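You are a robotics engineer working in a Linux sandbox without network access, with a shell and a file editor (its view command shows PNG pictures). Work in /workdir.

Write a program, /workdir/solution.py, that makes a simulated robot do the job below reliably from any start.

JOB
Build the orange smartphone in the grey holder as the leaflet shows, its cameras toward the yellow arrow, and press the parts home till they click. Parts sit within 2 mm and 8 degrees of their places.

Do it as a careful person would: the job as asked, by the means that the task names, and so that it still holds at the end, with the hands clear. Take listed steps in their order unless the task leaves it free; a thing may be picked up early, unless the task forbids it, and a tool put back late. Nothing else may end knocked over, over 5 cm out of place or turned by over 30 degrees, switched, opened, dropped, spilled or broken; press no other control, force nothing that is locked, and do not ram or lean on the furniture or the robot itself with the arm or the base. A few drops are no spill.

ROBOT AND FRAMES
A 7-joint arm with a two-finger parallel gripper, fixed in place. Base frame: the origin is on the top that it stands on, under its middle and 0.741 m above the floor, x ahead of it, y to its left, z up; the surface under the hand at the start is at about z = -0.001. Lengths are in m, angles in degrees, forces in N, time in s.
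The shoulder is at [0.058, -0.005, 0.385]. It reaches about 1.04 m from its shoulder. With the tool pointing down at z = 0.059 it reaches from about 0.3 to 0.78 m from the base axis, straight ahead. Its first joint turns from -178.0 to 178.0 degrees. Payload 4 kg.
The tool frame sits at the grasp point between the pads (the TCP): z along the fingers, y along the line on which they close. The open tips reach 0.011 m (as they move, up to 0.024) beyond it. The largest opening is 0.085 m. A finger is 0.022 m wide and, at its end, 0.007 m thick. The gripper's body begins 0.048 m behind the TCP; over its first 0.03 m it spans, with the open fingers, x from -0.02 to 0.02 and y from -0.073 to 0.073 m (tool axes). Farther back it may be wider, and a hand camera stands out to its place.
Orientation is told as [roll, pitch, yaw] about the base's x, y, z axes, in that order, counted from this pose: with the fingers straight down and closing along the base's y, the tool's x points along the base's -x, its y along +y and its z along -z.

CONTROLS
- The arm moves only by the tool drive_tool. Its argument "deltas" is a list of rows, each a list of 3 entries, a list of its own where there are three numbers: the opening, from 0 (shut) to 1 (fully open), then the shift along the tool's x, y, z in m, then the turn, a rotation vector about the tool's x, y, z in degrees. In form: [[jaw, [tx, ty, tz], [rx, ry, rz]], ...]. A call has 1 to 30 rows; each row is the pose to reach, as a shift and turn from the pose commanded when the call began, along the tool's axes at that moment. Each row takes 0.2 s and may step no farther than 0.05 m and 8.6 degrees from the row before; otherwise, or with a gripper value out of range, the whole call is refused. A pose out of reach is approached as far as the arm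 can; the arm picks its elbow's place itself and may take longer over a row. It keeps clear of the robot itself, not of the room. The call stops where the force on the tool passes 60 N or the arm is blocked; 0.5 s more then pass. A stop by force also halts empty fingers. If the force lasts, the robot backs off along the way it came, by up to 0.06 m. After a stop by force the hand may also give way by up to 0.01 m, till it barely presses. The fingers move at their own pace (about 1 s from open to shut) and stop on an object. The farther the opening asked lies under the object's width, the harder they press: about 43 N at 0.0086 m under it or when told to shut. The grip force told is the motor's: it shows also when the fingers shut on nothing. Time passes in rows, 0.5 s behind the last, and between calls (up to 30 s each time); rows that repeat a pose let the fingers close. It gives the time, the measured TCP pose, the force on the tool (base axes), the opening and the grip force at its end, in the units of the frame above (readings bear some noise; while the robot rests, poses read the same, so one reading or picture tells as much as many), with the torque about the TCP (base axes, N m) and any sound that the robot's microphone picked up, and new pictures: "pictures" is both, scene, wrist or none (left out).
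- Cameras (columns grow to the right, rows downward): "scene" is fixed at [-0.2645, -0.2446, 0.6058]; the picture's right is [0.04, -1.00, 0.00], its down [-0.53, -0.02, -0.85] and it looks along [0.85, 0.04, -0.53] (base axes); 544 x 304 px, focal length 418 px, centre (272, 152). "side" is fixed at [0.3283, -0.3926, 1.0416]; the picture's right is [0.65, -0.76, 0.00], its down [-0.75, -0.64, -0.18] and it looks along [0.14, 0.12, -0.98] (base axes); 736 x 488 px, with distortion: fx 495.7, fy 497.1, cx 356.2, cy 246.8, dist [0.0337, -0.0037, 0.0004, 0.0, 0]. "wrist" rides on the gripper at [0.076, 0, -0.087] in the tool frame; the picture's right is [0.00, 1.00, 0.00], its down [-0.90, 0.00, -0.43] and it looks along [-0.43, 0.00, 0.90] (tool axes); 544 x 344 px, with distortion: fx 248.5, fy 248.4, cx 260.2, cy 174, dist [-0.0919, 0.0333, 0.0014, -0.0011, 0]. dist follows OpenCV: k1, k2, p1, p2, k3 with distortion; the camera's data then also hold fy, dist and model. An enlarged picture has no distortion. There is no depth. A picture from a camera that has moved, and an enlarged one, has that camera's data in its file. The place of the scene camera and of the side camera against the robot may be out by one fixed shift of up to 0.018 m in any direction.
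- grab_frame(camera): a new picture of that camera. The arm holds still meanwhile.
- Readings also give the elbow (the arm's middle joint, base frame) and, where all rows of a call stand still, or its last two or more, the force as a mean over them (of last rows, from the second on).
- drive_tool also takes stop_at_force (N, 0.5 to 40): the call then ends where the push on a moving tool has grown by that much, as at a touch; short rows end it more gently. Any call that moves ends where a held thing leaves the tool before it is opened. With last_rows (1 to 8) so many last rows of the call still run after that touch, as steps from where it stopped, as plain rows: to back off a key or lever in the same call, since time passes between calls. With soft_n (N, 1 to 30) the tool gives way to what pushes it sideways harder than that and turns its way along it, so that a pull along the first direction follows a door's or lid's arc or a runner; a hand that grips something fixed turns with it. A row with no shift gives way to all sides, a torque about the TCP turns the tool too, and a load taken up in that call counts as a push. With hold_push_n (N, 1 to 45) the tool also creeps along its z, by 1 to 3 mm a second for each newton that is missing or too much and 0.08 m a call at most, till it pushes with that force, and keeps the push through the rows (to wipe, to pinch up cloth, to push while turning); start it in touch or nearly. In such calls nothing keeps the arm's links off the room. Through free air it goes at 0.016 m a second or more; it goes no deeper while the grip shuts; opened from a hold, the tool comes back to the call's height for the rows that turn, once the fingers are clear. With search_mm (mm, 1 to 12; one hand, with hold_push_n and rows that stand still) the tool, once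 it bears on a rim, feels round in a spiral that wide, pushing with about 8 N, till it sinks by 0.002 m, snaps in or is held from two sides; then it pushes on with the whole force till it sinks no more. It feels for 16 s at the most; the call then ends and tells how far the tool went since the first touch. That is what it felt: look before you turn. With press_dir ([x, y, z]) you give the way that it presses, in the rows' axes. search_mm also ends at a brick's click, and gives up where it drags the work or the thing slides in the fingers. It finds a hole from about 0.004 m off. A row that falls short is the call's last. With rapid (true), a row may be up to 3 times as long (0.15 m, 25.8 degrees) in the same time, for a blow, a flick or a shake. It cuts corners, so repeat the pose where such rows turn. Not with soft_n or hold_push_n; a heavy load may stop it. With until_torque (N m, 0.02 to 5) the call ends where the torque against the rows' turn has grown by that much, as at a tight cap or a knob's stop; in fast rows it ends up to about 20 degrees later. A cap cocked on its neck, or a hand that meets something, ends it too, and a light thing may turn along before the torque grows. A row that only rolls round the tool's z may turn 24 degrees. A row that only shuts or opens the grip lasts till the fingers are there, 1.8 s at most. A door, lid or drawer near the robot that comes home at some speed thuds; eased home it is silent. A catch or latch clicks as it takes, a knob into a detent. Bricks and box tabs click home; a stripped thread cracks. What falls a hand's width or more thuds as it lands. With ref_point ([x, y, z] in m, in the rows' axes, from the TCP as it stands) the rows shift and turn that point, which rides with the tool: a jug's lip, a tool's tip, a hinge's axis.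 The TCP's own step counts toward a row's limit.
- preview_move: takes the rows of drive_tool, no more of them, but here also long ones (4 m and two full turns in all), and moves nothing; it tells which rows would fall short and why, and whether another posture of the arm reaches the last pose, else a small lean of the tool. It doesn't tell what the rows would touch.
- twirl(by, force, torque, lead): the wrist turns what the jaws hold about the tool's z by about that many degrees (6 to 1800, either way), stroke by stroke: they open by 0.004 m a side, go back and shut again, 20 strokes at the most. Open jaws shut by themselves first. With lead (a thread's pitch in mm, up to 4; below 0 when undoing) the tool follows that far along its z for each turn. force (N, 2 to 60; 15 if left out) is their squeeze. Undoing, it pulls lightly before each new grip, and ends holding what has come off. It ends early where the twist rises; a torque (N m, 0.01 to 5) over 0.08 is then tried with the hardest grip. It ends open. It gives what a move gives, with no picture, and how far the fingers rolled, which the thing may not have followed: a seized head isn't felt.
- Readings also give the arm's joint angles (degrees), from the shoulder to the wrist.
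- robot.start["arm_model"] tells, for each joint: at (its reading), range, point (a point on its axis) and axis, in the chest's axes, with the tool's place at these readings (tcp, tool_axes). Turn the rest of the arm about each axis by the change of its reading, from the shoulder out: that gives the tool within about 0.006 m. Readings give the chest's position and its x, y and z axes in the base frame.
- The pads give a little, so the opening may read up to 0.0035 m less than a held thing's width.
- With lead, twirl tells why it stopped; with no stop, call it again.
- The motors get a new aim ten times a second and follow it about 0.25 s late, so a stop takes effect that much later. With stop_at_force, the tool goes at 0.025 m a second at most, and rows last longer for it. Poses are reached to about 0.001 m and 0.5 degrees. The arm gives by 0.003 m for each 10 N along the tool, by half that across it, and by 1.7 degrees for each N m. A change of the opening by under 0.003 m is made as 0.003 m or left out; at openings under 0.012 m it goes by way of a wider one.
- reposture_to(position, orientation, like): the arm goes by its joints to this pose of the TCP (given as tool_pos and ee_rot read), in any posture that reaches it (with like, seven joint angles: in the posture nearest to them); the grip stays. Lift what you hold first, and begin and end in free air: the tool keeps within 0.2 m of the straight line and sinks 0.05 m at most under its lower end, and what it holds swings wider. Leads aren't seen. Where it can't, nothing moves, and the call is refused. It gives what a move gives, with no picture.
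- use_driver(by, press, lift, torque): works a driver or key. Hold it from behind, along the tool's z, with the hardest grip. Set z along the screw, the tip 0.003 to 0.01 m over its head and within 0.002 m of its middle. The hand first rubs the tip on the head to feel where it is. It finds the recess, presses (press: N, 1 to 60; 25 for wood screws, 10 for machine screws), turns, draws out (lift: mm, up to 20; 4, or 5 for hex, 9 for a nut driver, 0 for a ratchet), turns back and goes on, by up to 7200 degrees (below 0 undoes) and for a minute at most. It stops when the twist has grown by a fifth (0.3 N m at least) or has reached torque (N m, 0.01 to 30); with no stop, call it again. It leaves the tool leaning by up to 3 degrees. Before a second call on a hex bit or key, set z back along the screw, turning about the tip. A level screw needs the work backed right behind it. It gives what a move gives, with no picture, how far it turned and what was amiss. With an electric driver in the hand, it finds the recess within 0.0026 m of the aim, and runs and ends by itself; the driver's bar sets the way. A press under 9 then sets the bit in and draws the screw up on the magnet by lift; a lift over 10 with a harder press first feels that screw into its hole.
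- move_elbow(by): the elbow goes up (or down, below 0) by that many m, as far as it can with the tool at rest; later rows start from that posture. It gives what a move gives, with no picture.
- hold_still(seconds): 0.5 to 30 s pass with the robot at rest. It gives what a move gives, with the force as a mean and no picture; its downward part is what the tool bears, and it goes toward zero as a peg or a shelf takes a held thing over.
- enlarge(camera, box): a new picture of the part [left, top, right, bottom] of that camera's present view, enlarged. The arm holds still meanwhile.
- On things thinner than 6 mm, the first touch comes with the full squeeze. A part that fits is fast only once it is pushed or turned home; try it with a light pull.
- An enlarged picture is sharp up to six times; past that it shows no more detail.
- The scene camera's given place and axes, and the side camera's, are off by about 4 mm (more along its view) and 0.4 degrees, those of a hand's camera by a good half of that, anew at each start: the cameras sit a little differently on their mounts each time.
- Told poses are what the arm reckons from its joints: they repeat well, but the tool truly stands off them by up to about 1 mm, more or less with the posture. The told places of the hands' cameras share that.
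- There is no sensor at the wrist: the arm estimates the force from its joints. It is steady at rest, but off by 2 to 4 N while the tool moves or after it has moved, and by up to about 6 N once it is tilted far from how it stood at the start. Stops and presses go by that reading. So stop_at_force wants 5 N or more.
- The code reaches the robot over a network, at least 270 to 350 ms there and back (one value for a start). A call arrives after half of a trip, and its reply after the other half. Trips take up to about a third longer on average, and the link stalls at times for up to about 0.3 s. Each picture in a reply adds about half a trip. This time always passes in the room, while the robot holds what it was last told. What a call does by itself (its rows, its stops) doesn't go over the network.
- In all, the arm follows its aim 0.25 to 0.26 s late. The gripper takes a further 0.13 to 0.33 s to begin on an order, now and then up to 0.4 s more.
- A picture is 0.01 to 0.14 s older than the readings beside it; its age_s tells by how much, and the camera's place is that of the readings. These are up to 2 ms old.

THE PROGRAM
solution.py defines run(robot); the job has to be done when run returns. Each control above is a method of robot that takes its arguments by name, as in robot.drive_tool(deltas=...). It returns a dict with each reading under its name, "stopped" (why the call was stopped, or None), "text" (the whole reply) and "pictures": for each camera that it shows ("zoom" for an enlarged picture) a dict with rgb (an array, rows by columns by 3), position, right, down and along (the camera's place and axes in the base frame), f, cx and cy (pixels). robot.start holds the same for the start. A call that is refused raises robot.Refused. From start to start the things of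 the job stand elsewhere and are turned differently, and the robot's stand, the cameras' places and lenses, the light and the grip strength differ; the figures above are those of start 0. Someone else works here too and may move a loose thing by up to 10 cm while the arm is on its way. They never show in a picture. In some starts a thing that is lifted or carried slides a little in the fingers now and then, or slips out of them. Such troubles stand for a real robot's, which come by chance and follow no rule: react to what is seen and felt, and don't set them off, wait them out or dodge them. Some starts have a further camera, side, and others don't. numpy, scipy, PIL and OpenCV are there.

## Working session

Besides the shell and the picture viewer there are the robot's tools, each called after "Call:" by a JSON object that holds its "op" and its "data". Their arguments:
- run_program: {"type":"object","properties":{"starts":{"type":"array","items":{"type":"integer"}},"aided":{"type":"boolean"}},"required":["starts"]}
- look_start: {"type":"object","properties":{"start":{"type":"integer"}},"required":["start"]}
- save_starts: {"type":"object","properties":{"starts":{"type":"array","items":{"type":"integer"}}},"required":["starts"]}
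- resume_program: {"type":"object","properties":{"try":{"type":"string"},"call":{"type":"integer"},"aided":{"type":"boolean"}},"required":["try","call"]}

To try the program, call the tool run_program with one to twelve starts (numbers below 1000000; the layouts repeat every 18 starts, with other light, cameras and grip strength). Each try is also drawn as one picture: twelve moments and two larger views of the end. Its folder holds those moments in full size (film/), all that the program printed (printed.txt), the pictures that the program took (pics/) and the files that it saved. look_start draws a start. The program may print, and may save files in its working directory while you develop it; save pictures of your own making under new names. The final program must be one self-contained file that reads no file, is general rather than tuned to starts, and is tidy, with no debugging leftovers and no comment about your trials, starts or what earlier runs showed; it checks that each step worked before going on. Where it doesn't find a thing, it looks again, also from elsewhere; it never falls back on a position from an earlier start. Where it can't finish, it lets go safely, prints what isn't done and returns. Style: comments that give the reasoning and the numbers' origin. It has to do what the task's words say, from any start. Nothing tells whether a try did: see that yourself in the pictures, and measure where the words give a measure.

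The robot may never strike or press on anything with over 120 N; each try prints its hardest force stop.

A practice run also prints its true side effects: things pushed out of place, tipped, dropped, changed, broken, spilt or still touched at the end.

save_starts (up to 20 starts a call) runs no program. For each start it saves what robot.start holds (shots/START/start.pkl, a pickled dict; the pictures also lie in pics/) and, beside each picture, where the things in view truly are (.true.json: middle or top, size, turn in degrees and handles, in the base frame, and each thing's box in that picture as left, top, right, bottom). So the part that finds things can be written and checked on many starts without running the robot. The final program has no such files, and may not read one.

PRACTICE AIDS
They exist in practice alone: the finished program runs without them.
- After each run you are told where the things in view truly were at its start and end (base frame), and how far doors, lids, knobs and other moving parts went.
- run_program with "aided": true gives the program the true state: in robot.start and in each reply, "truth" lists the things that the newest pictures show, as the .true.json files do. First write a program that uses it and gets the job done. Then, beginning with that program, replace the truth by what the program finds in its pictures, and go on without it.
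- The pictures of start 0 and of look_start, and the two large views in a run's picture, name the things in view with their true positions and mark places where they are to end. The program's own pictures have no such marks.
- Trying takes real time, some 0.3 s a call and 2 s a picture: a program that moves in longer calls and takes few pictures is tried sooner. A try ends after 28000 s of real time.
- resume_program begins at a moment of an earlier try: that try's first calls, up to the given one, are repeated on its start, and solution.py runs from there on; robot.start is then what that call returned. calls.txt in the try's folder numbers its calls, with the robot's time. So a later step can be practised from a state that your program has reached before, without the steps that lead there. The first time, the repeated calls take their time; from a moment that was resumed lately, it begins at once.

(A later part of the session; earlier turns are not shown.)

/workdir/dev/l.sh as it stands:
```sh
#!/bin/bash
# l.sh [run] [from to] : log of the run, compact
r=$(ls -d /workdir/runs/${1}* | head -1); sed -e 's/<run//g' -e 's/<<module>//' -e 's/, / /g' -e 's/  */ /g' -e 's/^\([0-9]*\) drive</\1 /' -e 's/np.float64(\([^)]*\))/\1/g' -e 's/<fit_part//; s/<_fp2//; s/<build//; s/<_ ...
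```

Call:
{"op": "run_program", "data": {"starts": [113,114,115,116,117,119,120,121,122,123,124,125], "aided": true}}

```text
start 113: the program ran to its end; ended at 1620 s after 830 calls; force stops 0; side effects: none; picture: runs/084_start113/film.png
truly, at the start (base frame, m): small phone frame middle [0.406, 0.135, 0.012], turned -123.0 degrees; phone earpiece middle [0.573, 0.062, 0.012], turned -123.0 degrees; headphone jack middle [0.622, 0.137, 0.012], turned -123.0 degrees; sim reader middle [0.493, 0.167, 0.012], turned -123.0 degrees; memory card reader middle [0.518, 0.206, 0.012], turned -123.0 degrees; vibration motor middle [0.447, 0.197, 0.012], turned -123.0 degrees; phone loudspeaker middle [0.268, -0.075, 0.012], turned -137.0 degrees; rear camera middle [0.548, 0.023, 0.013], turned -123.0 degrees; front camera middle [0.598, 0.1, 0.012], turned -123.0 degrees; small main board middle [0.508, 0.071, 0.012], turned -123.0 degrees; large shield middle [0.546, 0.13, 0.012], turned -123.0 degrees; small shield middle [0.573, 0.172, 0.012], turned -123.0 degrees; charging port board middle [0.425, 0.256, 0.012], turned -123.0 degrees; small phone battery middle [0.211, -0.025, 0.013], turned -137.0 degrees; wide board bracket middle [0.229, 0.088, 0.002], turned -169.0 degrees; narrow antenna bracket middle [0.354, -0.2, 0.009], turned -137.0 degrees
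truly, at the end (base frame, m): small phone frame middle [0.367, -0.023, 0.025], turned -133.0 degrees; phone earpiece middle [0.407, -0.058, 0.027], turned -132.0 degrees; headphone jack middle [0.389, -0.073, 0.028], turned -134.0 degrees; sim reader middle [0.357, -0.043, 0.027], turned -132.0 degrees; memory card reader middle [0.341, -0.028, 0.027], turned -133.0 degrees; vibration motor middle [0.329, -0.017, 0.027], turned -132.0 degrees; phone loudspeaker middle [0.32, 0.0, 0.028], turned -133.0 degrees; rear camera middle [0.417, -0.045, 0.028], turned -134.0 degrees; front camera middle [0.398, -0.068, 0.028], turned -134.0 degrees; small main board middle [0.39, -0.045, 0.027], turned -132.0 degrees; large shield middle [0.397, -0.037, 0.029], turned -132.0 degrees; small shield middle [0.383, -0.053, 0.029], turned -133.0 degrees; charging port board middle [0.338, 0.018, 0.028], turned -132.0 degrees; small phone battery middle [0.364, -0.012, 0.028], turned -133.0 degrees; wide board bracket middle [0.39, -0.045, 0.029], turned -133.0 degrees; narrow antenna bracket middle [0.331, 0.01, 0.029], turned -132.0 degrees
calls 830 real 1445 cpu 142

start 114: the program ran to its end; ended at 1765 s after 904 calls; force stops 0; side effects: none; picture: runs/084_start114/film.png
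truly, at the start (base frame, m): small phone frame middle [0.39, 0.209, 0.008], turned -122.0 degrees; phone earpiece middle [0.558, 0.138, 0.008], turned -122.0 degrees; headphone jack middle [0.606, 0.214, 0.008], turned -122.0 degrees; sim reader middle [0.476, 0.242, 0.008], turned -122.0 degrees; memory card reader middle [0.501, 0.281, 0.008], turned -122.0 degrees; vibration motor middle [0.43, 0.271, 0.008], turned -122.0 degrees; phone loudspeaker middle [0.302, -0.062, 0.008], turned -124.0 degrees; rear camera middle [0.533, 0.099, 0.009], turned -122.0 degrees; front camera middle [0.583, 0.177, 0.008], turned -122.0 degrees; small main board middle [0.492, 0.146, 0.007], turned -122.0 degrees; large shield middle [0.53, 0.205, 0.008], turned -122.0 degrees; small shield middle [0.557, 0.248, 0.008], turned -122.0 degrees; charging port board middle [0.408, 0.33, 0.008], turned -122.0 degrees; small phone battery middle [0.236, -0.026, 0.008], turned -124.0 degrees; wide board bracket middle [0.403, -0.065, 0.003], turned 4.0 degrees; narrow antenna bracket middle [0.414, -0.164, 0.005], turned -124.0 degrees
truly, at the end (base frame, m): small phone frame middle [0.383, 0.036, 0.021], turned -124.0 degrees; phone earpiece middle [0.428, 0.008, 0.023], turned -124.0 degrees; headphone jack middle [0.412, -0.011, 0.024], turned -124.0 degrees; sim reader middle [0.376, 0.015, 0.023], turned -125.0 degrees; memory card reader middle [0.358, 0.027, 0.023], turned -124.0 degrees; vibration motor middle [0.344, 0.036, 0.023], turned -124.0 degrees; phone loudspeaker middle [0.333, 0.051, 0.024], turned -124.0 degrees; rear camera middle [0.435, 0.022, 0.024], turned -124.0 degrees; front camera middle [0.42, -0.004, 0.024], turned -124.0 degrees; small main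 board middle [0.409, 0.018, 0.023], turned -124.0 degrees; large shield middle [0.415, 0.027, 0.025], turned -125.0 degrees; small shield middle [0.403, 0.009, 0.025], turned -124.0 degrees; charging port board middle [0.347, 0.072, 0.024], turned -124.0 degrees; wide board bracket middle [0.409, 0.018, 0.025], turned 55.0 degrees; narrow antenna bracket middle [0.342, 0.063, 0.025], turned -124.0 degrees; orange phone cover middle [0.383, 0.036, 0.026], turned -124.0 degrees
calls 904 real 1587 cpu 143

start 115: the program ran to its end; ended at 1775 s after 881 calls; force stops 1, the hardest at 60 N; side effects: none; picture: runs/084_start115/film.png
truly, at the start (base frame, m): small phone frame middle [0.395, -0.196, 0.009], turned -54.0 degrees; phone earpiece middle [0.522, -0.065, 0.008], turned -54.0 degrees; headphone jack middle [0.469, 0.007, 0.009], turned -54.0 degrees; sim reader middle [0.396, -0.104, 0.008], turned -54.0 degrees; memory card reader middle [0.368, -0.067, 0.008], turned -54.0 degrees; vibration motor middle [0.351, -0.136, 0.008], turned -54.0 degrees; phone loudspeaker middle [0.597, -0.402, 0.009], turned -55.0 degrees; rear camera middle [0.55, -0.102, 0.009], turned -54.0 degrees; front camera middle [0.495, -0.028, 0.009], turned -54.0 degrees; small main board middle [0.491, -0.123, 0.008], turned -54.0 degrees; large shield middle [0.449, -0.067, 0.008], turned -54.0 degrees; small shield middle [0.419, -0.027, 0.008], turned -54.0 degrees; charging port board middle [0.289, -0.135, 0.009], turned -54.0 degrees; small phone battery middle [0.54, -0.451, 0.009], turned -55.0 degrees; wide board bracket middle [0.454, -0.343, -0.002], turned -25.0 degrees; narrow antenna bracket middle [0.733, -0.334, 0.006], turned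 -55.0 degrees
truly, at the end (base frame, m): small phone frame middle [0.592, -0.259, 0.022], turned -45.0 degrees; phone earpiece middle [0.628, -0.22, 0.024], turned -45.0 degrees; headphone jack middle [0.643, -0.239, 0.024], turned -45.0 degrees; sim reader middle [0.611, -0.269, 0.024], turned -45.0 degrees; memory card reader middle [0.596, -0.285, 0.024], turned -45.0 degrees; vibration motor middle [0.584, -0.296, 0.024], turned -43.0 degrees; phone loudspeaker middle [0.568, -0.305, 0.024], turned -45.0 degrees; rear camera middle [0.615, -0.21, 0.025], turned -45.0 degrees; front camera middle [0.638, -0.23, 0.024], turned -44.0 degrees; small main board middle [0.614, -0.237, 0.024], turned -45.0 degrees; large shield middle [0.607, -0.229, 0.026], turned -45.0 degrees; small shield middle [0.622, -0.244, 0.026], turned -45.0 degrees; charging port board middle [0.549, -0.287, 0.024], turned -44.0 degrees; small phone battery middle [0.58, -0.262, 0.025], turned -45.0 degrees; wide board bracket middle [0.614, -0.237, 0.026], turned -44.0 degrees; narrow antenna bracket middle [0.557, -0.294, 0.026], turned -45.0 degrees
calls 881 real 1538 cpu 127

start 116: the program ran to its end; ended at 1752 s after 882 calls; force stops 0; side effects: none; picture: runs/084_start116/film.png
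truly, at the start (base frame, m): small phone frame middle [0.406, 0.128, 0.012], turned -6.0 degrees; phone earpiece middle [0.397, 0.31, 0.012], turned -6.0 degrees; headphone jack middle [0.307, 0.32, 0.013], turned -6.0 degrees; sim reader middle [0.339, 0.191, 0.012], turned -6.0 degrees; memory card reader middle [0.293, 0.196, 0.012], turned -6.0 degrees; vibration motor middle [0.333, 0.136, 0.012], turned -6.0 degrees; phone loudspeaker middle [0.71, 0.199, 0.013], turned 12.0 degrees; rear camera middle [0.442, 0.305, 0.013], turned -6.0 degrees; front camera middle [0.351, 0.315, 0.012], turned -6.0 degrees; small main board middle [0.418, 0.247, 0.012], turned -6.0 degrees; large shield middle [0.348, 0.255, 0.012], turned -6.0 degrees; small shield middle [0.298, 0.261, 0.012], turned -6.0 degrees; charging port board middle [0.289, 0.091, 0.013], turned -6.0 degrees; small phone battery middle [0.732, 0.127, 0.013], turned 12.0 degrees; wide board bracket middle [0.506, 0.365, 0.002], turned -110.0 degrees; narrow antenna bracket middle [0.701, 0.351, 0.01], turned 12.0 degrees
truly, at the end (base frame, m): small phone frame middle [0.576, 0.286, 0.025], turned 3.0 degrees; phone earpiece middle [0.571, 0.339, 0.028], turned 3.0 degrees; headphone jack middle [0.595, 0.337, 0.028], turned 3.0 degrees; sim reader middle [0.596, 0.293, 0.027], turned 3.0 degrees; memory card reader middle [0.597, 0.271, 0.027], turned 3.0 degrees; vibration motor middle [0.598, 0.255, 0.028], turned 1.0 degrees; phone loudspeaker middle [0.593, 0.237, 0.028], turned 3.0 degrees; rear camera middle [0.555, 0.336, 0.028], turned 3.0 degrees; front camera middle [0.585, 0.34, 0.028], turned 3.0 degrees; small main board middle [0.574, 0.318, 0.027], turned 2.0 degrees; large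 shield middle [0.564, 0.317, 0.029], turned 3.0 degrees; small shield middle [0.585, 0.318, 0.029], turned 2.0 degrees; charging port board middle [0.568, 0.236, 0.028], turned 4.0 degrees; small phone battery middle [0.57, 0.275, 0.028], turned 3.0 degrees; wide board bracket middle [0.574, 0.318, 0.03], turned -177.0 degrees; narrow antenna bracket middle [0.578, 0.237, 0.029], turned 4.0 degrees
calls 882 real 1595 cpu 127

start 117: the program ran to its end; ended at 1585 s after 800 calls; force stops 0; side effects: none; picture: runs/084_start117/film.png
truly, at the start (base frame, m): small phone frame middle [0.449, 0.058, 0.01], turned -137.0 degrees; phone earpiece middle [0.595, -0.052, 0.01], turned -137.0 degrees; headphone jack middle [0.66, 0.01, 0.01], turned -137.0 degrees; sim reader middle [0.541, 0.069, 0.009], turned -137.0 degrees; memory card reader middle [0.574, 0.1, 0.009], turned -137.0 degrees; vibration motor middle [0.503, 0.109, 0.01], turned -137.0 degrees; phone loudspeaker middle [0.254, -0.109, 0.01], turned -128.0 degrees; rear camera middle [0.561, -0.084, 0.01], turned -137.0 degrees; front camera middle [0.628, -0.021, 0.01], turned -137.0 degrees; small main board middle [0.533, -0.028, 0.009], turned -137.0 degrees; large shield middle [0.584, 0.02, 0.009], turned -137.0 degrees; small shield middle [0.62, 0.055, 0.009], turned -137.0 degrees; charging port board middle [0.496, 0.171, 0.01], turned -137.0 degrees; small phone battery middle [0.19, -0.069, 0.01], turned -128.0 degrees; wide board bracket middle [0.462, -0.058, 0.006], turned 90.0 degrees; narrow antenna bracket middle [0.359, -0.218, 0.007], turned -128.0 degrees
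truly, at the end (base frame, m): small phone frame middle [0.385, -0.068, 0.023], turned -137.0 degrees; phone earpiece middle [0.423, -0.105, 0.025], turned -137.0 degrees; headphone jack middle [0.403, -0.119, 0.025], turned -137.0 degrees; sim reader middle [0.374, -0.086, 0.025], turned -136.0 degrees; memory card reader middle [0.358, -0.071, 0.025], turned -136.0 degrees; phone loudspeaker middle [0.34, -0.042, 0.025], turned -135.0 degrees; rear camera middle [0.433, -0.092, 0.026], turned -136.0 degrees; front camera middle [0.413, -0.115, 0.025], turned -135.0 degrees; small main board middle [0.407, -0.091, 0.025], turned -136.0 degrees; large shield middle [0.414, -0.083, 0.027], turned -137.0 degrees; small shield middle [0.399, -0.098, 0.027], turned -137.0 degrees; charging port board middle [0.358, -0.024, 0.025], turned -137.0 degrees; small phone battery middle [0.382, -0.056, 0.026], turned -137.0 degrees; wide board bracket middle [0.407, -0.091, 0.027], turned 43.0 degrees; narrow antenna bracket middle [0.351, -0.032, 0.027], turned -136.0 degrees; orange phone cover middle [0.385, -0.068, 0.027], turned -137.0 degrees
calls 800 real 1352 cpu 121

start 119: the program ran to its end; ended at 1683 s after 846 calls; force stops 0; side effects: none; picture: runs/084_start119/film.png
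truly, at the start (base frame, m): small phone frame middle [0.187, -0.353, 0.011], turned -69.0 degrees; phone earpiece middle [0.345, -0.261, 0.011], turned -69.0 degrees; headphone jack middle [0.313, -0.177, 0.011], turned -69.0 degrees; sim reader middle [0.212, -0.264, 0.011], turned -69.0 degrees; memory card reader middle [0.196, -0.221, 0.011], turned -69.0 degrees; vibration motor middle [0.161, -0.283, 0.011], turned -69.0 degrees; phone loudspeaker middle [0.217, -0.581, 0.011], turned -89.0 degrees; rear camera middle [0.361, -0.304, 0.011], turned -69.0 degrees; front camera middle [0.328, -0.218, 0.011], turned -69.0 degrees; small main board middle [0.299, -0.308, 0.01], turned -69.0 degrees; large shield middle [0.274, -0.243, 0.01], turned -69.0 degrees; small shield middle [0.256, -0.196, 0.01], turned -69.0 degrees; charging port board middle [0.101, -0.266, 0.011], turned -69.0 degrees; small phone battery middle [0.142, -0.59, 0.011], turned -89.0 degrees; wide board bracket middle [0.34, -0.354, 0.002], turned 31.0 degrees; narrow antenna bracket middle [0.367, -0.599, 0.008], turned -89.0 degrees
truly, at the end (base frame, m): small phone frame middle [0.299, -0.474, 0.024], turned -90.0 degrees; phone earpiece middle [0.351, -0.472, 0.026], turned -90.0 degrees; headphone jack middle [0.348, -0.496, 0.026], turned -90.0 degrees; sim reader middle [0.304, -0.495, 0.026], turned -90.0 degrees; memory card reader middle [0.282, -0.495, 0.026], turned -90.0 degrees; vibration motor middle [0.266, -0.495, 0.026], turned -90.0 degrees; phone loudspeaker middle [0.249, -0.489, 0.026], turned -90.0 degrees; rear camera middle [0.35, -0.456, 0.027], turned -91.0 degrees; front camera middle [0.352, -0.486, 0.026], turned -90.0 degrees; small main board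 middle [0.33, -0.474, 0.026], turned -91.0 degrees; large shield middle [0.33, -0.463, 0.028], turned -90.0 degrees; small shield middle [0.33, -0.485, 0.028], turned -90.0 degrees; charging port board middle [0.249, -0.463, 0.027], turned -90.0 degrees; small phone battery middle [0.288, -0.467, 0.027], turned -90.0 degrees; wide board bracket middle [0.33, -0.474, 0.028], turned 90.0 degrees; narrow antenna bracket middle [0.249, -0.474, 0.028], turned -90.0 degrees
calls 846 real 1493 cpu 124

start 120: the program ran to its end; ended at 2016 s after 979 calls; force stops 0; side effects: none; picture: runs/084_start120/film.png
truly, at the start (base frame, m): small phone frame middle [0.293, 0.1, 0.004], turned -136.0 degrees; phone earpiece middle [0.44, -0.008, 0.004], turned -136.0 degrees; headphone jack middle [0.505, 0.055, 0.004], turned -136.0 degrees; sim reader middle [0.384, 0.112, 0.004], turned -136.0 degrees; memory card reader middle [0.417, 0.144, 0.004], turned -136.0 degrees; vibration motor middle [0.346, 0.152, 0.004], turned -136.0 degrees; phone loudspeaker middle [0.213, -0.181, 0.004], turned -136.0 degrees; rear camera middle [0.408, -0.04, 0.005], turned -136.0 degrees; front camera middle [0.473, 0.024, 0.004], turned -136.0 degrees; small main board middle [0.378, 0.015, 0.004], turned -136.0 degrees; large shield middle [0.429, 0.064, 0.004], turned -136.0 degrees; small shield middle [0.464, 0.099, 0.004], turned -136.0 degrees; charging port board middle [0.338, 0.214, 0.004], turned -136.0 degrees; small phone battery middle [0.156, -0.132, 0.005], turned -136.0 degrees; wide board bracket middle [0.156, -0.385, 0.0], turned 174.0 degrees; narrow antenna bracket middle [0.302, -0.303, 0.001], turned -136.0 degrees
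truly, at the end (base frame, m): small phone frame middle [0.331, -0.125, 0.017], turned -137.0 degrees; headphone jack middle [0.349, -0.177, 0.02], turned -137.0 degrees; sim reader middle [0.32, -0.144, 0.019], turned -137.0 degrees; memory card reader middle [0.305, -0.127, 0.019], turned -137.0 degrees; phone loudspeaker middle [0.286, -0.099, 0.02], turned -138.0 degrees; small main board middle [0.353, -0.148, 0.019], turned -138.0 degrees; large shield middle [0.36, -0.141, 0.021], turned -137.0 degrees; small shield middle [0.345, -0.156, 0.021], turned -137.0 degrees; charging port board middle [0.305, -0.081, 0.02], turned -136.0 degrees; small phone battery middle [0.329, -0.113, 0.02], turned -137.0 degrees; wide board bracket middle [0.353, -0.148, 0.021], turned -137.0 degrees; narrow antenna bracket middle [0.298, -0.089, 0.021], turned -137.0 degrees; orange phone cover middle [0.331, -0.125, 0.022], turned -138.0 degrees; camera glass middle [0.379, -0.151, 0.026], turned -137.0 degrees; fingerprint sensor middle [0.349, -0.144, 0.026], turned -138.0 degrees; teal parts mat middle [0.215, -0.214, -0.003], turned -136.0 degrees
calls 979 real 1747 cpu 190

start 121: the program ran to its end; ended at 1680 s after 866 calls; force stops 0; side effects: none; picture: runs/084_start121/film.png
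truly, at the start (base frame, m): small phone frame middle [0.378, 0.108, 0.013], turned -112.0 degrees; phone earpiece middle [0.556, 0.069, 0.012], turned -112.0 degrees; headphone jack middle [0.59, 0.152, 0.013], turned -112.0 degrees; sim reader middle [0.457, 0.156, 0.012], turned -112.0 degrees; memory card reader middle [0.474, 0.199, 0.012], turned -112.0 degrees; vibration motor middle [0.406, 0.176, 0.012], turned -112.0 degrees; phone loudspeaker middle [0.289, -0.111, 0.013], turned -125.0 degrees; rear camera middle [0.539, 0.026, 0.013], turned -112.0 degrees; front camera middle [0.573, 0.111, 0.013], turned -112.0 degrees; small main board middle [0.49, 0.065, 0.012], turned -112.0 degrees; large shield middle [0.516, 0.13, 0.012], turned -112.0 degrees; small shield middle [0.535, 0.176, 0.012], turned -112.0 degrees; charging port board middle [0.373, 0.23, 0.013], turned -112.0 degrees; small phone battery middle [0.224, -0.074, 0.013], turned -125.0 degrees; wide board bracket middle [0.301, -0.327, 0.002], turned 101.0 degrees; narrow antenna bracket middle [0.4, -0.214, 0.01], turned -125.0 degrees
truly, at the end (base frame, m): small phone frame middle [0.374, -0.039, 0.026], turned -126.0 degrees; phone earpiece middle [0.418, -0.068, 0.028], turned -126.0 degrees; headphone jack middle [0.401, -0.086, 0.028], turned -126.0 degrees; sim reader middle [0.366, -0.06, 0.028], turned -125.0 degrees; memory card reader middle [0.348, -0.047, 0.028], turned -126.0 degrees; vibration motor middle [0.335, -0.038, 0.028], turned -126.0 degrees; phone loudspeaker middle [0.324, -0.022, 0.028], turned -125.0 degrees; rear camera middle [0.425, -0.054, 0.029], turned -125.0 degrees; front camera middle [0.41, -0.08, 0.028], turned -126.0 degrees; small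 main board middle [0.399, -0.058, 0.027], turned -126.0 degrees; large shield middle [0.405, -0.049, 0.03], turned -125.0 degrees; small shield middle [0.393, -0.066, 0.03], turned -127.0 degrees; charging port board middle [0.339, -0.002, 0.028], turned -125.0 degrees; small phone battery middle [0.369, -0.028, 0.028], turned -126.0 degrees; wide board bracket middle [0.399, -0.058, 0.03], turned 54.0 degrees; narrow antenna bracket middle [0.333, -0.01, 0.03], turned -126.0 degrees
calls 866 real 1492 cpu 127

start 122: the program ran to its end; ended at 1833 s after 913 calls; force stops 0; side effects: none; picture: runs/084_start122/film.png
truly, at the start (base frame, m): small phone frame middle [0.363, 0.162, 0.005], turned -136.0 degrees; phone earpiece middle [0.509, 0.053, 0.005], turned -136.0 degrees; headphone jack middle [0.574, 0.116, 0.005], turned -136.0 degrees; sim reader middle [0.454, 0.174, 0.005], turned -136.0 degrees; memory card reader middle [0.487, 0.206, 0.005], turned -136.0 degrees; vibration motor middle [0.416, 0.213, 0.005], turned -136.0 degrees; phone loudspeaker middle [0.252, -0.123, 0.005], turned -136.0 degrees; rear camera middle [0.476, 0.021, 0.005], turned -136.0 degrees; front camera middle [0.543, 0.085, 0.005], turned -136.0 degrees; small main board middle [0.448, 0.077, 0.004], turned -136.0 degrees; large shield middle [0.498, 0.125, 0.004], turned -136.0 degrees; small shield middle [0.534, 0.16, 0.004], turned -136.0 degrees; charging port board middle [0.409, 0.276, 0.005], turned -136.0 degrees; small phone battery middle [0.195, -0.074, 0.005], turned -136.0 degrees; wide board bracket middle [0.162, 0.08, -0.006], turned -120.0 degrees; narrow antenna bracket middle [0.34, -0.247, 0.002], turned -136.0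 degrees
truly, at the end (base frame, m): small phone frame middle [0.36, -0.035, 0.018], turned -133.0 degrees; phone earpiece middle [0.399, -0.07, 0.02], turned -134.0 degrees; headphone jack middle [0.381, -0.085, 0.02], turned -133.0 degrees; sim reader middle [0.349, -0.054, 0.02], turned -133.0 degrees; memory card reader middle [0.334, -0.039, 0.02], turned -133.0 degrees; vibration motor middle [0.322, -0.028, 0.02], turned -166.0 degrees; phone loudspeaker middle [0.313, -0.012, 0.02], turned -133.0 degrees; rear camera middle [0.409, -0.057, 0.021], turned -133.0 degrees; small main board middle [0.382, -0.057, 0.02], turned -134.0 degrees; large shield middle [0.39, -0.049, 0.022], turned -133.0 degrees; small shield middle [0.375, -0.064, 0.022], turned -133.0 degrees; charging port board middle [0.331, 0.007, 0.021], turned -134.0 degrees; small phone battery middle [0.356, -0.023, 0.021], turned -133.0 degrees; wide board bracket middle [0.382, -0.057, 0.022], turned -133.0 degrees; narrow antenna bracket middle [0.324, -0.001, 0.022], turned -134.0 degrees; orange phone cover middle [0.36, -0.035, 0.022], turned -134.0 degrees
calls 913 real 1603 cpu 159

start 123: the program ran to its end; ended at 1889 s after 923 calls; force stops 0; side effects: none; picture: runs/084_start123/film.png
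truly, at the start (base frame, m): small phone frame middle [0.348, 0.265, 0.011], turned -116.0 degrees; phone earpiece middle [0.523, 0.213, 0.01], turned -116.0 degrees; headphone jack middle [0.563, 0.294, 0.011], turned -116.0 degrees; sim reader middle [0.43, 0.307, 0.01], turned -116.0 degrees; memory card reader middle [0.45, 0.349, 0.01], turned -116.0 degrees; vibration motor middle [0.381, 0.332, 0.01], turned -116.0 degrees; phone loudspeaker middle [0.271, -0.003, 0.011], turned -121.0 degrees; rear camera middle [0.503, 0.172, 0.011], turned -116.0 degrees; front camera middle [0.543, 0.254, 0.011], turned -116.0 degrees; small main board middle [0.457, 0.214, 0.01], turned -116.0 degrees; large shield middle [0.488, 0.277, 0.01], turned -116.0 degrees; small shield middle [0.51, 0.322, 0.01], turned -116.0 degrees; charging port board middle [0.353, 0.388, 0.011], turned -116.0 degrees; small phone battery middle [0.204, 0.03, 0.011], turned -121.0 degrees; wide board bracket middle [0.28, -0.215, 0.004], turned 92.0 degrees; narrow antenna bracket middle [0.388, -0.1, 0.008], turned -121.0 degrees
truly, at the end (base frame, m): small phone frame middle [0.384, 0.073, 0.024], turned -121.0 degrees; phone earpiece middle [0.43, 0.048, 0.026], turned -121.0 degrees; headphone jack middle [0.415, 0.029, 0.026], turned -121.0 degrees; sim reader middle [0.378, 0.052, 0.026], turned -121.0 degrees; memory card reader middle [0.359, 0.064, 0.026], turned -121.0 degrees; vibration motor middle [0.345, 0.072, 0.026], turned -139.0 degrees; phone loudspeaker middle [0.333, 0.086, 0.026], turned -122.0 degrees; rear camera middle [0.437, 0.063, 0.027], turned -122.0 degrees; small main board middle [0.411, 0.057, 0.026], turned -121.0 degrees; large shield middle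 [0.416, 0.066, 0.028], turned -120.0 degrees; small shield middle [0.405, 0.048, 0.028], turned -121.0 degrees; charging port board middle [0.346, 0.108, 0.026], turned -121.0 degrees; small phone battery middle [0.378, 0.084, 0.027], turned -121.0 degrees; wide board bracket middle [0.411, 0.057, 0.028], turned 59.0 degrees; narrow antenna bracket middle [0.341, 0.099, 0.028], turned -122.0 degrees; orange phone cover middle [0.384, 0.073, 0.028], turned -121.0 degrees
calls 923 real 1658 cpu 165

start 124: the program ran to its end; ended at 3550 s after 1324 calls; force stops 0; side effects: none; picture: runs/084_start124/film.png
truly, at the start (base frame, m): small phone frame middle [0.444, 0.192, 0.007], turned 10.0 degrees; phone earpiece middle [0.384, 0.365, 0.007], turned 10.0 degrees; headphone jack middle [0.296, 0.349, 0.008], turned 10.0 degrees; sim reader middle [0.362, 0.234, 0.007], turned 10.0 degrees; memory card reader middle [0.317, 0.226, 0.007], turned 10.0 degrees; vibration motor middle [0.371, 0.18, 0.007], turned 10.0 degrees; phone loudspeaker middle [0.696, 0.191, 0.008], turned -1.0 degrees; rear camera middle [0.43, 0.373, 0.008], turned 10.0 degrees; front camera middle [0.339, 0.357, 0.008], turned 10.0 degrees; small main board middle [0.422, 0.31, 0.007], turned 10.0 degrees; large shield middle [0.353, 0.298, 0.007], turned 10.0 degrees; small shield middle [0.304, 0.29, 0.007], turned 10.0 degrees; charging port board middle [0.342, 0.124, 0.008], turned 10.0 degrees; small phone battery middle [0.702, 0.116, 0.008], turned -1.0 degrees; wide board bracket middle [0.918, 0.349, -0.003], turned 29.0 degrees; narrow antenna bracket middle [0.721, 0.341, 0.005], turned -1.0 degrees
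truly, at the end (base frame, m): small phone frame middle [0.59, 0.265, 0.02], turned -2.0 degrees; phone earpiece middle [0.59, 0.317, 0.023], turned -2.0 degrees; headphone jack middle [0.614, 0.314, 0.023], turned -2.0 degrees; sim reader middle [0.611, 0.27, 0.023], turned -2.0 degrees; memory card reader middle [0.61, 0.248, 0.023], turned -2.0 degrees; vibration motor middle [0.61, 0.232, 0.023], turned -3.0 degrees; phone loudspeaker middle [0.603, 0.214, 0.023], turned -2.0 degrees; rear camera middle [0.574, 0.316, 0.024], turned -3.0 degrees; front camera middle [0.604, 0.317, 0.023], turned -1.0 degrees; small main board middle [0.591, 0.296, 0.022], turned -2.0 degrees; large shield middle [0.581, 0.296, 0.024], turned -3.0 degrees; small shield middle [0.655, 0.329, -0.004], turned -72.0 degrees; charging port board middle [0.578, 0.215, 0.023], turned -2.0 degrees; small phone battery middle [0.702, 0.116, 0.008], turned -1.0 degrees; wide board bracket middle [0.918, 0.349, -0.003], turned 29.0 degrees; narrow antenna bracket middle [0.721, 0.341, 0.005], turned -1.0 degrees
calls 1325 real 4002 cpu 1788

start 125: the program ran to its end; ended at 1711 s after 889 calls; force stops 0; side effects: none; picture: runs/084_start125/film.png
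truly, at the start (base frame, m): small phone frame middle [0.439, -0.029, 0.01], turned -37.0 degrees; phone earpiece middle [0.523, 0.133, 0.009], turned -37.0 degrees; headphone jack middle [0.452, 0.187, 0.01], turned -37.0 degrees; sim reader middle [0.413, 0.06, 0.009], turned -37.0 degrees; memory card reader middle [0.376, 0.087, 0.009], turned -37.0 degrees; vibration motor middle [0.38, 0.016, 0.009], turned -37.0 degrees; phone loudspeaker middle [0.643, -0.193, 0.01], turned -31.0 degrees; rear camera middle [0.56, 0.105, 0.01], turned -37.0 degrees; front camera middle [0.487, 0.16, 0.01], turned -37.0 degrees; small main board middle [0.51, 0.068, 0.009], turned -37.0 degrees; large shield middle [0.454, 0.11, 0.009], turned -37.0 degrees; small shield middle [0.414, 0.14, 0.009], turned -37.0 degrees; charging port board middle [0.319, -0.001, 0.01], turned -37.0 degrees; small phone battery middle [0.61, -0.261, 0.01], turned -31.0 degrees; wide board bracket middle [0.756, -0.125, 0.003], turned -85.0 degrees; narrow antenna bracket middle [0.739, -0.076, 0.007], turned -31.0 degrees
truly, at the end (base frame, m): small phone frame middle [0.59, -0.065, 0.023], turned -33.0 degrees; phone earpiece middle [0.618, -0.02, 0.025], turned -33.0 degrees; headphone jack middle [0.636, -0.035, 0.025], turned -31.0 degrees; sim reader middle [0.611, -0.072, 0.025], turned -34.0 degrees; memory card reader middle [0.599, -0.09, 0.025], turned -33.0 degrees; vibration motor middle [0.59, -0.103, 0.025], turned -33.0 degrees; phone loudspeaker middle [0.575, -0.115, 0.025], turned -33.0 degrees; rear camera middle [0.603, -0.013, 0.026], turned -37.0 degrees; front camera middle [0.629, -0.027, 0.025], turned -34.0 degrees; small main board middle [0.608, -0.039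, 0.025], turned -33.0 degrees; large shield middle [0.599, -0.033, 0.027], turned -33.0 degrees; small shield middle [0.617, -0.045, 0.027], turned -33.0 degrees; charging port board middle [0.554, -0.101, 0.025], turned -33.0 degrees; small phone battery middle [0.579, -0.07, 0.026], turned -34.0 degrees; wide board bracket middle [0.608, -0.039, 0.027], turned -34.0 degrees; narrow antenna bracket middle [0.563, -0.107, 0.027], turned -34.0 degrees
calls 889 real 1541 cpu 140
```

```bash
cd /workdir; python3 dev/s.py 084 -q | grep -E '!|NUDGE|pop|start' | sed 's/ SURVEY.*//; s/.*The phone is built. !/BUILT /' | cut -c1-330; grep -h VERDICT runs/084*/log.txt
```

```text
084_start113
460 small shi: (y90 d2) [.3 4.3 -2] z-0.2 snap@7/nudge NUDGE [.1 -.1 -1] z-1.1
600 narrow br: (y90 d2) !narrow bracket is not where it was
773 camera gl: (y0) [8.2 2.5 2] !camera glass does not go home as it lies
BUILT calls 830 real 1445 cpu 142
084_start114
475 main boar: (y-90) ~0.7 !T 488 headphone BAD (1.4, -0.4, 0, 7) !T 489 headphone ok (0.8, 0.6, 0, 0) [-.2 .0 0] z0.1 snap@54
BUILT calls 904 real 1587 cpu 143
084_start115
616 narrow br: (y180 s15 L4) [.5 .2 3] z-0.2 NUDGE [.1 .4 0] z-0.5 snap@28 [.3 -.3 0] z-1.7 [.2 .1 -0] z-1.8 [.3 -.5 0] z-1.8 ~1.0 [-.1 .4 0] z-2.0 ~1.0 [.3 .2 1] z-2.1 !T 702 rear came BAD (0.4, 1.6, 0, 1) !T 702 large shi BAD (0.3, 1.8, 0, 1) !T 703 rear came ok (0.4, -0.4, 0, 0) !T 703 large shi ok (0.3, -0.2, 0, 0)
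757 fingerpri: (y180 s-6 L4) !fingers missed fingerprint sensor
768 fingerpri: (y180 s-6 L4) tilt55@770 (y90 s6 L-8) [.1 4.4 0] z-0.7 !arm stopped in row 8: force on tool passed its limit a
805 fingerpri: [-1.6 5.3 0] z-0.5 NUDGE [-.3 -.4 0] snap@0/touch z-1.5
819 camera gl: (y90) ~1.0 ~1.0 ~1.0 ~2.7 [-.2 2.6 0] !camera glass does not go home as it lies
BUILT calls 881 real 1538 cpu 127
084_start116
384 charging : (y90 s-3 L4 d1) ~1.2 ~0.9 [-.1 .1 -6] z-0.0 NUDGE [.2 .1 0] z0.0 snap@23
660 narrow br: (y-90 s-6 L8) ~0.8 [.1 .6 1] z0.3 snap@17 [.4 -.1 0] z-1.4 [.5 .4 -0] z-1.2 [.1 .1 0] z-1.0 ~0.7 [-.2 .1 -1] z-1.1 ~0.8 [.5 .6 0] z-0.5 NUDGE [.2 .1 0] z-1.5
773 orange co: (y90) ~1.1 [.4 -.3 -1] z0.1 NUDGE [-.0 -.0 -0] z0.0 snap@25
BUILT calls 882 real 1595 cpu 127
084_start117
424 large shi: (y90) !arm stopped in row 6: held thing left tool; comman
608 narrow br: (y-90 d4) ~0.8 [.3 .7 8] z-0.5 NUDGE [-.1 -.1 0] z-0.4 snap@19 [.4 -.1 0] z-1.7 [.1 -.1 0] z-1.5 [.6 -.1 0] z-1.6 [.1 .0 0] z-1.6 ~0.8 [.1 .4 -0] z-1.7
BUILT calls 800 real 1352 cpu 121
084_start119
728 orange co: (y-90 d1) [.5 .3 1] z0.0 NUDGE [.1 .4 -0] z-0.2 snap@29
BUILT calls 846 real 1493 cpu 124
084_start120
217 earpiece: (y-90) ~0.8 [.8 -.1 -2] z-0.3 NUDGE ~0.8 [-.1 .0 1] z-1.7
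759 narrow br: (y-90 d4) !fingers missed narrow bracket
771 narrow br: (y0 d2) !narrow bracket is not where it was
BUILT calls 979 real 1747 cpu 190
084_start121
618 narrow br: (y-90 d5) slide1.4 [-.5 .1 -0] z-0.1 snap@30 [.4 .1 -0] z-1.3 [.6 -.2 0] z-1.6 [.7 -.3 0] z-1.6 [.3 -.1 -0] z-1.4 ~0.8 [.6 .6 -0] z-0.6 NUDGE [.5 .3 0] z-1.6
708 orange co: (y-90 s22) [.7 -.1 0] z0.2 NUDGE [-.1 .0 0] z-0.1 snap@27
752 fingerpri: (y-90) !fingerprint sensor does not lie flat at its seat
776 fingerpri: (y-90) !fingerprint sensor does not lie flat at its seat
BUILT calls 866 real 1492 cpu 127
084_start122
690 narrow br: (y-90 d3) !narrow bracket is not where it was
696 narrow br: S@701 (y-90 d2) ~0.9 [-.3 -2.0 -1] z-1.2 NUDGE [-.1 -.8 -1] z-1.1 NUDGE [-.1 -1.2 -1] z-1.2 NUDGE [.1 -.3 -0] z-1.4 snap@27 [.5 .3 0] z-1.2 [.0 -.1 -0] z-1.3 [.1 .4 0] z-1.2 ~1.3 [.6 -.1 -0] z-1.2 [.1 .3 -0] z-1.1
812 orange co: (y-90) [.2 1.0 -0] z0.4 NUDGE [.2 .5 0] z0.3 snap@14
BUILT calls 913 real 1603 cpu 159
084_start123
422 charging : (y-90) [-.0 -8.5 -33] z-0.2 NUDGE [.7 -3.1 -17] z-0.4 NUDGE [3.7 -4.2 -9] z-0.2 NUDGE [.4 .1 -1] z-0.4 snap@20
812 orange co: (y-90) !orange cover is not where it was
BUILT calls 923 real 1658 cpu 165
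084_start124
353 sim reade: (y-90) [.3 .2 0] z-1.4 !T 378 rear came BAD (1.3, 1.6, -1, 1) !T 380 rear came ok (0.5, -0.4, -1, 0)
534 small shi: (y90) !small shield is not where it was
559 small shi: S@564 z1.1 DRAG S@576 z1.3 DRAG S@588 z1.0 DRAG S@634 z1.1 DRAG S@781 z1.2 DRAG !there is no way to take small shield
789 small shi: S@930 (y180 s-6) !small shield is not where it was
936 small shi: S@1077 (y0 s-6) !small shield is not where it was
1083 small shi: S@1231 z1.2 DRAG !                                                        ^^^^^^^^^^ !calls 1325 real 4002 cpu 1788
084_start125
748 orange co: (y90) ~1.0 slide1.2 [-.6 -.8 -0] z0.1 NUDGE [-.1 -.6 -0] z-0.1 snap@20
793 fingerpri: (y90) ~1.0 ~1.0 ~0.7 [-.1 -1.4 -0] z0.1 NUDGE ~1.0 [.1 -.1 -0] z-0.2 snap@11
BUILT calls 889 real 1541 cpu 140
   # RES true end VERDICT [('orange cover', None), ('fingerprint sensor', None), ('camera glass', None)]
   # RES true end VERDICT [('orange cover', None), ('fingerprint sensor', None), ('camera glass', None)]
   # RES true end VERDICT [('orange cover', None), ('fingerprint sensor', None), ('camera glass', None)]
   # RES true end VERDICT [('orange cover', None), ('fingerprint sensor', None), ('camera glass', None)]
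   # RES true end VERDICT [('orange cover', None), ('fingerprint sensor', None), ('camera glass', None)]
   # RES true end VERDICT [('orange cover', None), ('fingerprint sensor', None), ('camera glass', None)]
   # RES true end VERDICT [('orange cover', None), ('fingerprint sensor', None), ('camera glass', None)]
   # RES true end VERDICT [('orange cover', None), ('fingerprint sensor', None), ('camera glass', None)]
   # RES true end VERDICT [('orange cover', None), ('fingerprint sensor', None), ('camera glass', None)]
   # RES true end VERDICT [('orange cover', None), ('fingerprint sensor', None), ('camera glass', None)]
   # RES true end VERDICT [('orange cover', None), ('fingerprint sensor', None), ('camera glass', None)]
```

```bash
cd /workdir && cat dev/q.sh dev/w.sh; dev/q.sh 084_start124 534 600 | cut -c1-220
```

```text
#!/bin/bash
# q.sh RUN_startN from to [width]: terse log
/workdir/dev/l.sh $1 $2 $3 | sed 's/<[a-z_0-9<]*//; s/ t [0-9.]* / /; s/ \[[-0-9]* [-0-9]* [-0-9]* [-0-9 ]*\]//; s/ {box.*//; s/{stop_at_force: [0-9.]*}//' | grep -v "# fit\|# spot" | cut -c1-${4:-150}
#!/bin/bash
# w.sh run cols scale start:n ...   (n = call; the last picture at or before it; suffix r = raw)
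rm -f /tmp/m.png
python3 - "$@" <<'P'
import sys,os,pickle,cv2,numpy as np
sys.path.insert(0,'/workdir/dev'); from mont import mont
ims=[]
for a in sys.argv[4:]:
    *R,s,n=a.split(":"); r=f"/workdir/runs/{(R or sys.argv[1:])[0]}_start{s}"; k=int(n.strip('r'))
    while not os.path.exists(f'{r}/v/{k}.pkl'): k-=1
    f=f'{r}/v/{k}.jpg'
    im=cv2.imread(f) if os.path.exists(f) and 'r' not in n else np.ascontiguousarray(pickle.load(open(f'{r}/v/{k}.pkl','rb'))['rgb'][...,::-1])
    im[:24,:130]=0; cv2.putText(im,f'{s}:{k}',(4,20),0,.8,(255,255,255),2); ims.append(im)
mont(ims,int(sys.argv[2]),'/tmp/m.png',float(sys.argv[3]))
P
534 look
 # RES ====== small shield call 534 real 990
 # RES plan small shield 0 [302.53 287.62 1.89 9.76 0.0] (w 14 yaw 90 shift 0.0 lean 0 foot 0 turn 0 doubts 0)
535 follow 15 [303.2 286.5 66.4] [-0.1 -0.1 99.9] F [-0.6 1.1 -1.8] o 44.4 0.1 
536 look
 # readings 536 [(1.0 0 [303.92 290.14 5.79 9.77 0.53]) (1.0 0 [303.92 290.13 5.81 9.77 0.51])]
 # RES examine 536 0 [303.95 289.96 6.1 9.74 0.0]
 # RES plan small shield 0 [303.95 289.96 6.1 9.74 0.0] (w 14 yaw 90 shift 0.0 lean 0 foot 0 turn 0 doubts 0)
537 follow 7 [303.6 289.9 32.7] [0.3 0.2 99.9] F [0.1 0.6 -2.1] o 19.2 0.1 
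538 touch 22  [304.4 289.8 22.8] [0.2 0.2 99.9] F [-0.6 0.4 0.0] o 19.2 0.0 row 14 
539 jog 6 [303.6 290.3 27.9] [0.3 0.2 99.9] F [-0.7 0.9 -1.1] o 19.2 0.0 
540 jog 6 [303.6 290.2 28.3] [0.3 0.2 99.9] F [-0.1 0.0 -1.3] o 19.2 0.1 
541 grip 1 [303.6 290.2 28.3] [0.3 0.2 99.9] F [-0.1 0.1 -1.3] o 15.2 0.1 
542 grip 1 [303.6 290.2 28.3] [0.3 0.2 99.9] F [-0.1 0.1 -1.3] o 14.1 38.5 
543 look
 # RES hold 543 [ 0.11 -0.07 0.23] [ 0.69 -0.52 1.59] o 14.1
 # RES slide 543 [-0. 0.3 -0. ]
544 pick 9 [303.3 290.3 67.4] [0.3 0.2 99.9] F [0.2 2.3 -0.5] o 14.1 38.6 
545 follow 15 [603.1 294.8 67.8] [0.3 0.5 86.0] F [-1.5 -0.7 -2.5] o 14.1 38.3 
546 follow 4 [602.0 296.0 56.7] [0.6 0.9 86.0] F [0.4 1.8 0.1] o 14.1 38.5 
547 look
 # RES hold 547 [ 0.09 -0.03 0.23] [ 0.6 -0.44 1.52] o 14.1
548 jog 9 [603.2 295.8 50.5] [0.6 0.9 86.0] F [-0.2 -0.2 -1.5] o 14.1 39.1 
549 jog 9 [602.5 295.9 50.4] [0.6 0.9 86.0] F [-2.2 -0.1 -1.5] o 14.1 38.8 
550 look
 # RES hold 550 [ 0.11 -0.03 0.23] [ 0.73 -0.47 1.78] o 14.1
551 grip 1 [602.5 295.9 50.5] [0.6 0.9 86.0] F [-2.1 -0.1 -1.5] o 17.8 0.0 
552 let_go 5 [602.5 295.6 62.5] [0.6 0.9 86.0] F [-1.1 0.9 -3.2] o 17.8 0.1 
553 follow 7 [604.9 341.2 67.3] [0.1 0.1 86.0] F [0.0 -0.4 -3.0] o 0.0 39.4 
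554 look
555 look
556 follow 5 [555.4 344.0 66.7] [0.0 0.1 86.0] F [-0.4 0.6 -3.5] o 0.0 39.5 
557 look
558 follow 5 [604.3 341.0 67.4] [-0.1 0.0 86.1] F [1.0 -1.2 -2.0] o 0.0 39.5 
>>> the small shield is not where it was
559 follow 4 [605.2 341.5 79.6] [-0.1 0.0 86.1] F [0.6 0.6 -2.8] o 0.0 39.1 
 # RES ====== small shield call 559 real 1043
560 follow 15 [602.8 295.0 310.2] [0.1 -0.2 118.8] F [0.3 -0.2 0.2] o 0.0 39.7 
561 look
 # readings 564 [(0.97 0 [654.82 328.86 -8.16 108.05 4.12]) (0.97 0 [654.94 329.4 -10.14 107.98 3.51])]
 # RES search 564 [654.73 328.25 -5.64 -71.95 0.0] cpu 118
 # RES plan small shield 0 [654.73 328.25 -5.64 -71.95 0.0] None
565 follow 17 [655.1 328.2 66.4] [0.0 0.0 -151.3] F [-0.4 1.6 -1.8] o 85.1 0.1 
566 look
 # readings 566 [(1.0 0 [652.95 326.94 -8.71 -72.6 2.31]) (1.0 0 [653.01 326.98 -8.57 -72.6 2.14])]
 # RES examine 566 0 [654.46 327.77 -5.14 -72.57 0.0]
 # RES plan small shield 0 [654.46 327.77 -5.14 -72.57 0.0] None
567 follow 13 [654.6 327.6 66.8] [0.3 0.0 -89.9] F [-1.3 0.1 -1.3] o 0.0 35.8 
568 follow 5 [653.8 328.1 26.5] [-0.4 0.0 -89.9] F [0.3 0.3 -0.6] o 0.0 35.1 
569 touch 15  [654.5 327.6 22.3] [-0.4 0.0 -89.9] F [-2.0 -0.3 -0.1] o 0.0 35.7 row 9y 
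 # RES feel 569 z -1.24 off 1.10
570 drag_out 12  [650.3 356.6 22.1] [0.3 0.0 -89.8] F [0.3 2.1 -2.7] o 0.0 35.8 row 10 
571 rise 6 [651.0 353.1 42.2] [0.1 -0.3 -90.0] F [-1.0 -1.0 -1.7] o 0.0 35.3 
 # RES drag
572 follow 16 [625.2 359.9 310.5] [0.1 0.0 -57.4] F [-0.6 0.5 -0.4] o 0.0 35.6 
573 look
 # readings 576 [(0.95 0 [655.96 325.77 -9.94 -72.46 0.86]) (0.95 0 [656.33 325.3 -11.81 -72.39 0.3])]
 # RES search 576 [655.21 326.78 -5.64 -72.46 0.0] cpu 131
 # RES plan small shield 0 [655.21 326.78 -5.64 -72.46 0.0] None
577 follow 17 [654.1 326.4 66.2] [-0.2 -0.3 -151.3] F [-1.2 -0.3 -0.6] o 85.1 0.0 
578 look
 # readings 578 [(0.99 0 [653.21 326.85 -8.75 -72.65 2.22]) (0.99 0 [653.28 326.89 -8.6 -72.67 2.17])]
 # RES examine 578 0 [654.73 327.65 -5.14 -72.34 0.0]
 # RES plan small shield 0 [654.73 327.65 -5.14 -72.34 0.0] None
579 follow 13 [655.2 327.8 67.3] [0.2 0.0 -90.0] F [-3.0 1.3 -0.1] o 0.0 39.3 
580 follow 5 [654.1 327.1 26.4] [0.2 0.0 -90.0] F [0.0 1.0 -0.8] o 0.0 39.2 
581 touch 15  [654.7 327.4 22.5] [0.1 0.0 -90.0] F [-1.2 -0.8 0.2] o 0.0 39.2 row 9y 
 # RES feel 581 z -1.04 off 1.30
582 drag_out 16  [654.1 386.8 20.2] [0.1 0.0 -90.0] F [0.5 0.4 -1.3] o 0.0 39.0 
583 rise 6 [654.8 387.4 40.5] [0.2 0.0 -90.0] F [0.1 1.8 -1.8] o 0.0 39.2 
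 # RES drag
584 follow 16 [622.0 365.9 310.0] [-0.1 0.1 -56.8] F [0.3 -0.4 -1.5] o 0.0 39.5 
585 look
 # readings 588 [(0.95 0 [655.91 326.6 -10.6 -72.63 0.95]) (0.95 0 [656.31 326.09 -12.55 -72.52 0.9])]
 # RES search 588 [655.01 327.83 -5.64 -72.63 0.0] cpu 144
 # RES plan small shield 0 [655.01 327.83 -5.64 -72.63 0.0] None
589 follow 17 [655.0 327.6 67.3] [-0.1 0.0 -151.4] F [0.4 -0.4 -0.9] o 85.1 0.0 
590 look
 # readings 590 [(1.0 0 [653.15 327.74 -8.88 -72.62 2.11]) (1.0 0 [653.21 327.78 -8.73 -72.62 2.04])]
 # RES examine 590 0 [654.7 328.54 -5.14 -72.52 0.0]
 # RES plan small shield 0 [654.7 328.54 -5.14 -72.52 0.0] None
591 follow 13 [654.5 328.5 67.0] [0.2 -0.1 -90.1] F [0.2 -0.6 -2.0] o 0.0 37.9 
592 follow 5 [654.5 328.3 25.8] [-0.1 -0.2 -90.1] F [-0.5 0.6 -1.2] o 0.0 37.5 
593 touch 15  [654.9 328.3 22.2] [-0.1 -0.2 -90.1] F [-0.2 -0.7 -0.7] o 0.0 37.9 row 9y 
 # RES feel 593 z -1.34 off 1.00
594 drag_out 18  [636.1 396.0 21.0] [-0.1 0.0 -89.8] F [0.0 -0.2 -2.8] o 0.0 38.0 
595 rise 6 [636.3 395.9 40.9] [-0.1 0.0 -89.8] F [-0.3 -0.5 -1.8] o 0.0 37.8 
 # RES drag
596 follow 16 [612.2 379.5 310.0] [0.1 0.0 -55.6] F [-1.0 1.3 -2.8] o 0.0 37.8 
597 look
 # readings 600 [(0.98 0 [656.02 326.5 -9.3 -72.45 0.51]) (0.98 0 [656.51 325.87 -11.42 -72.37 0.6])]
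```

```bash
cd /workdir && dev/w.sh 084 3 0.9 124:550 124:554r 124:561r 124:566 124:578 124:590
```

```text
(no output)
```

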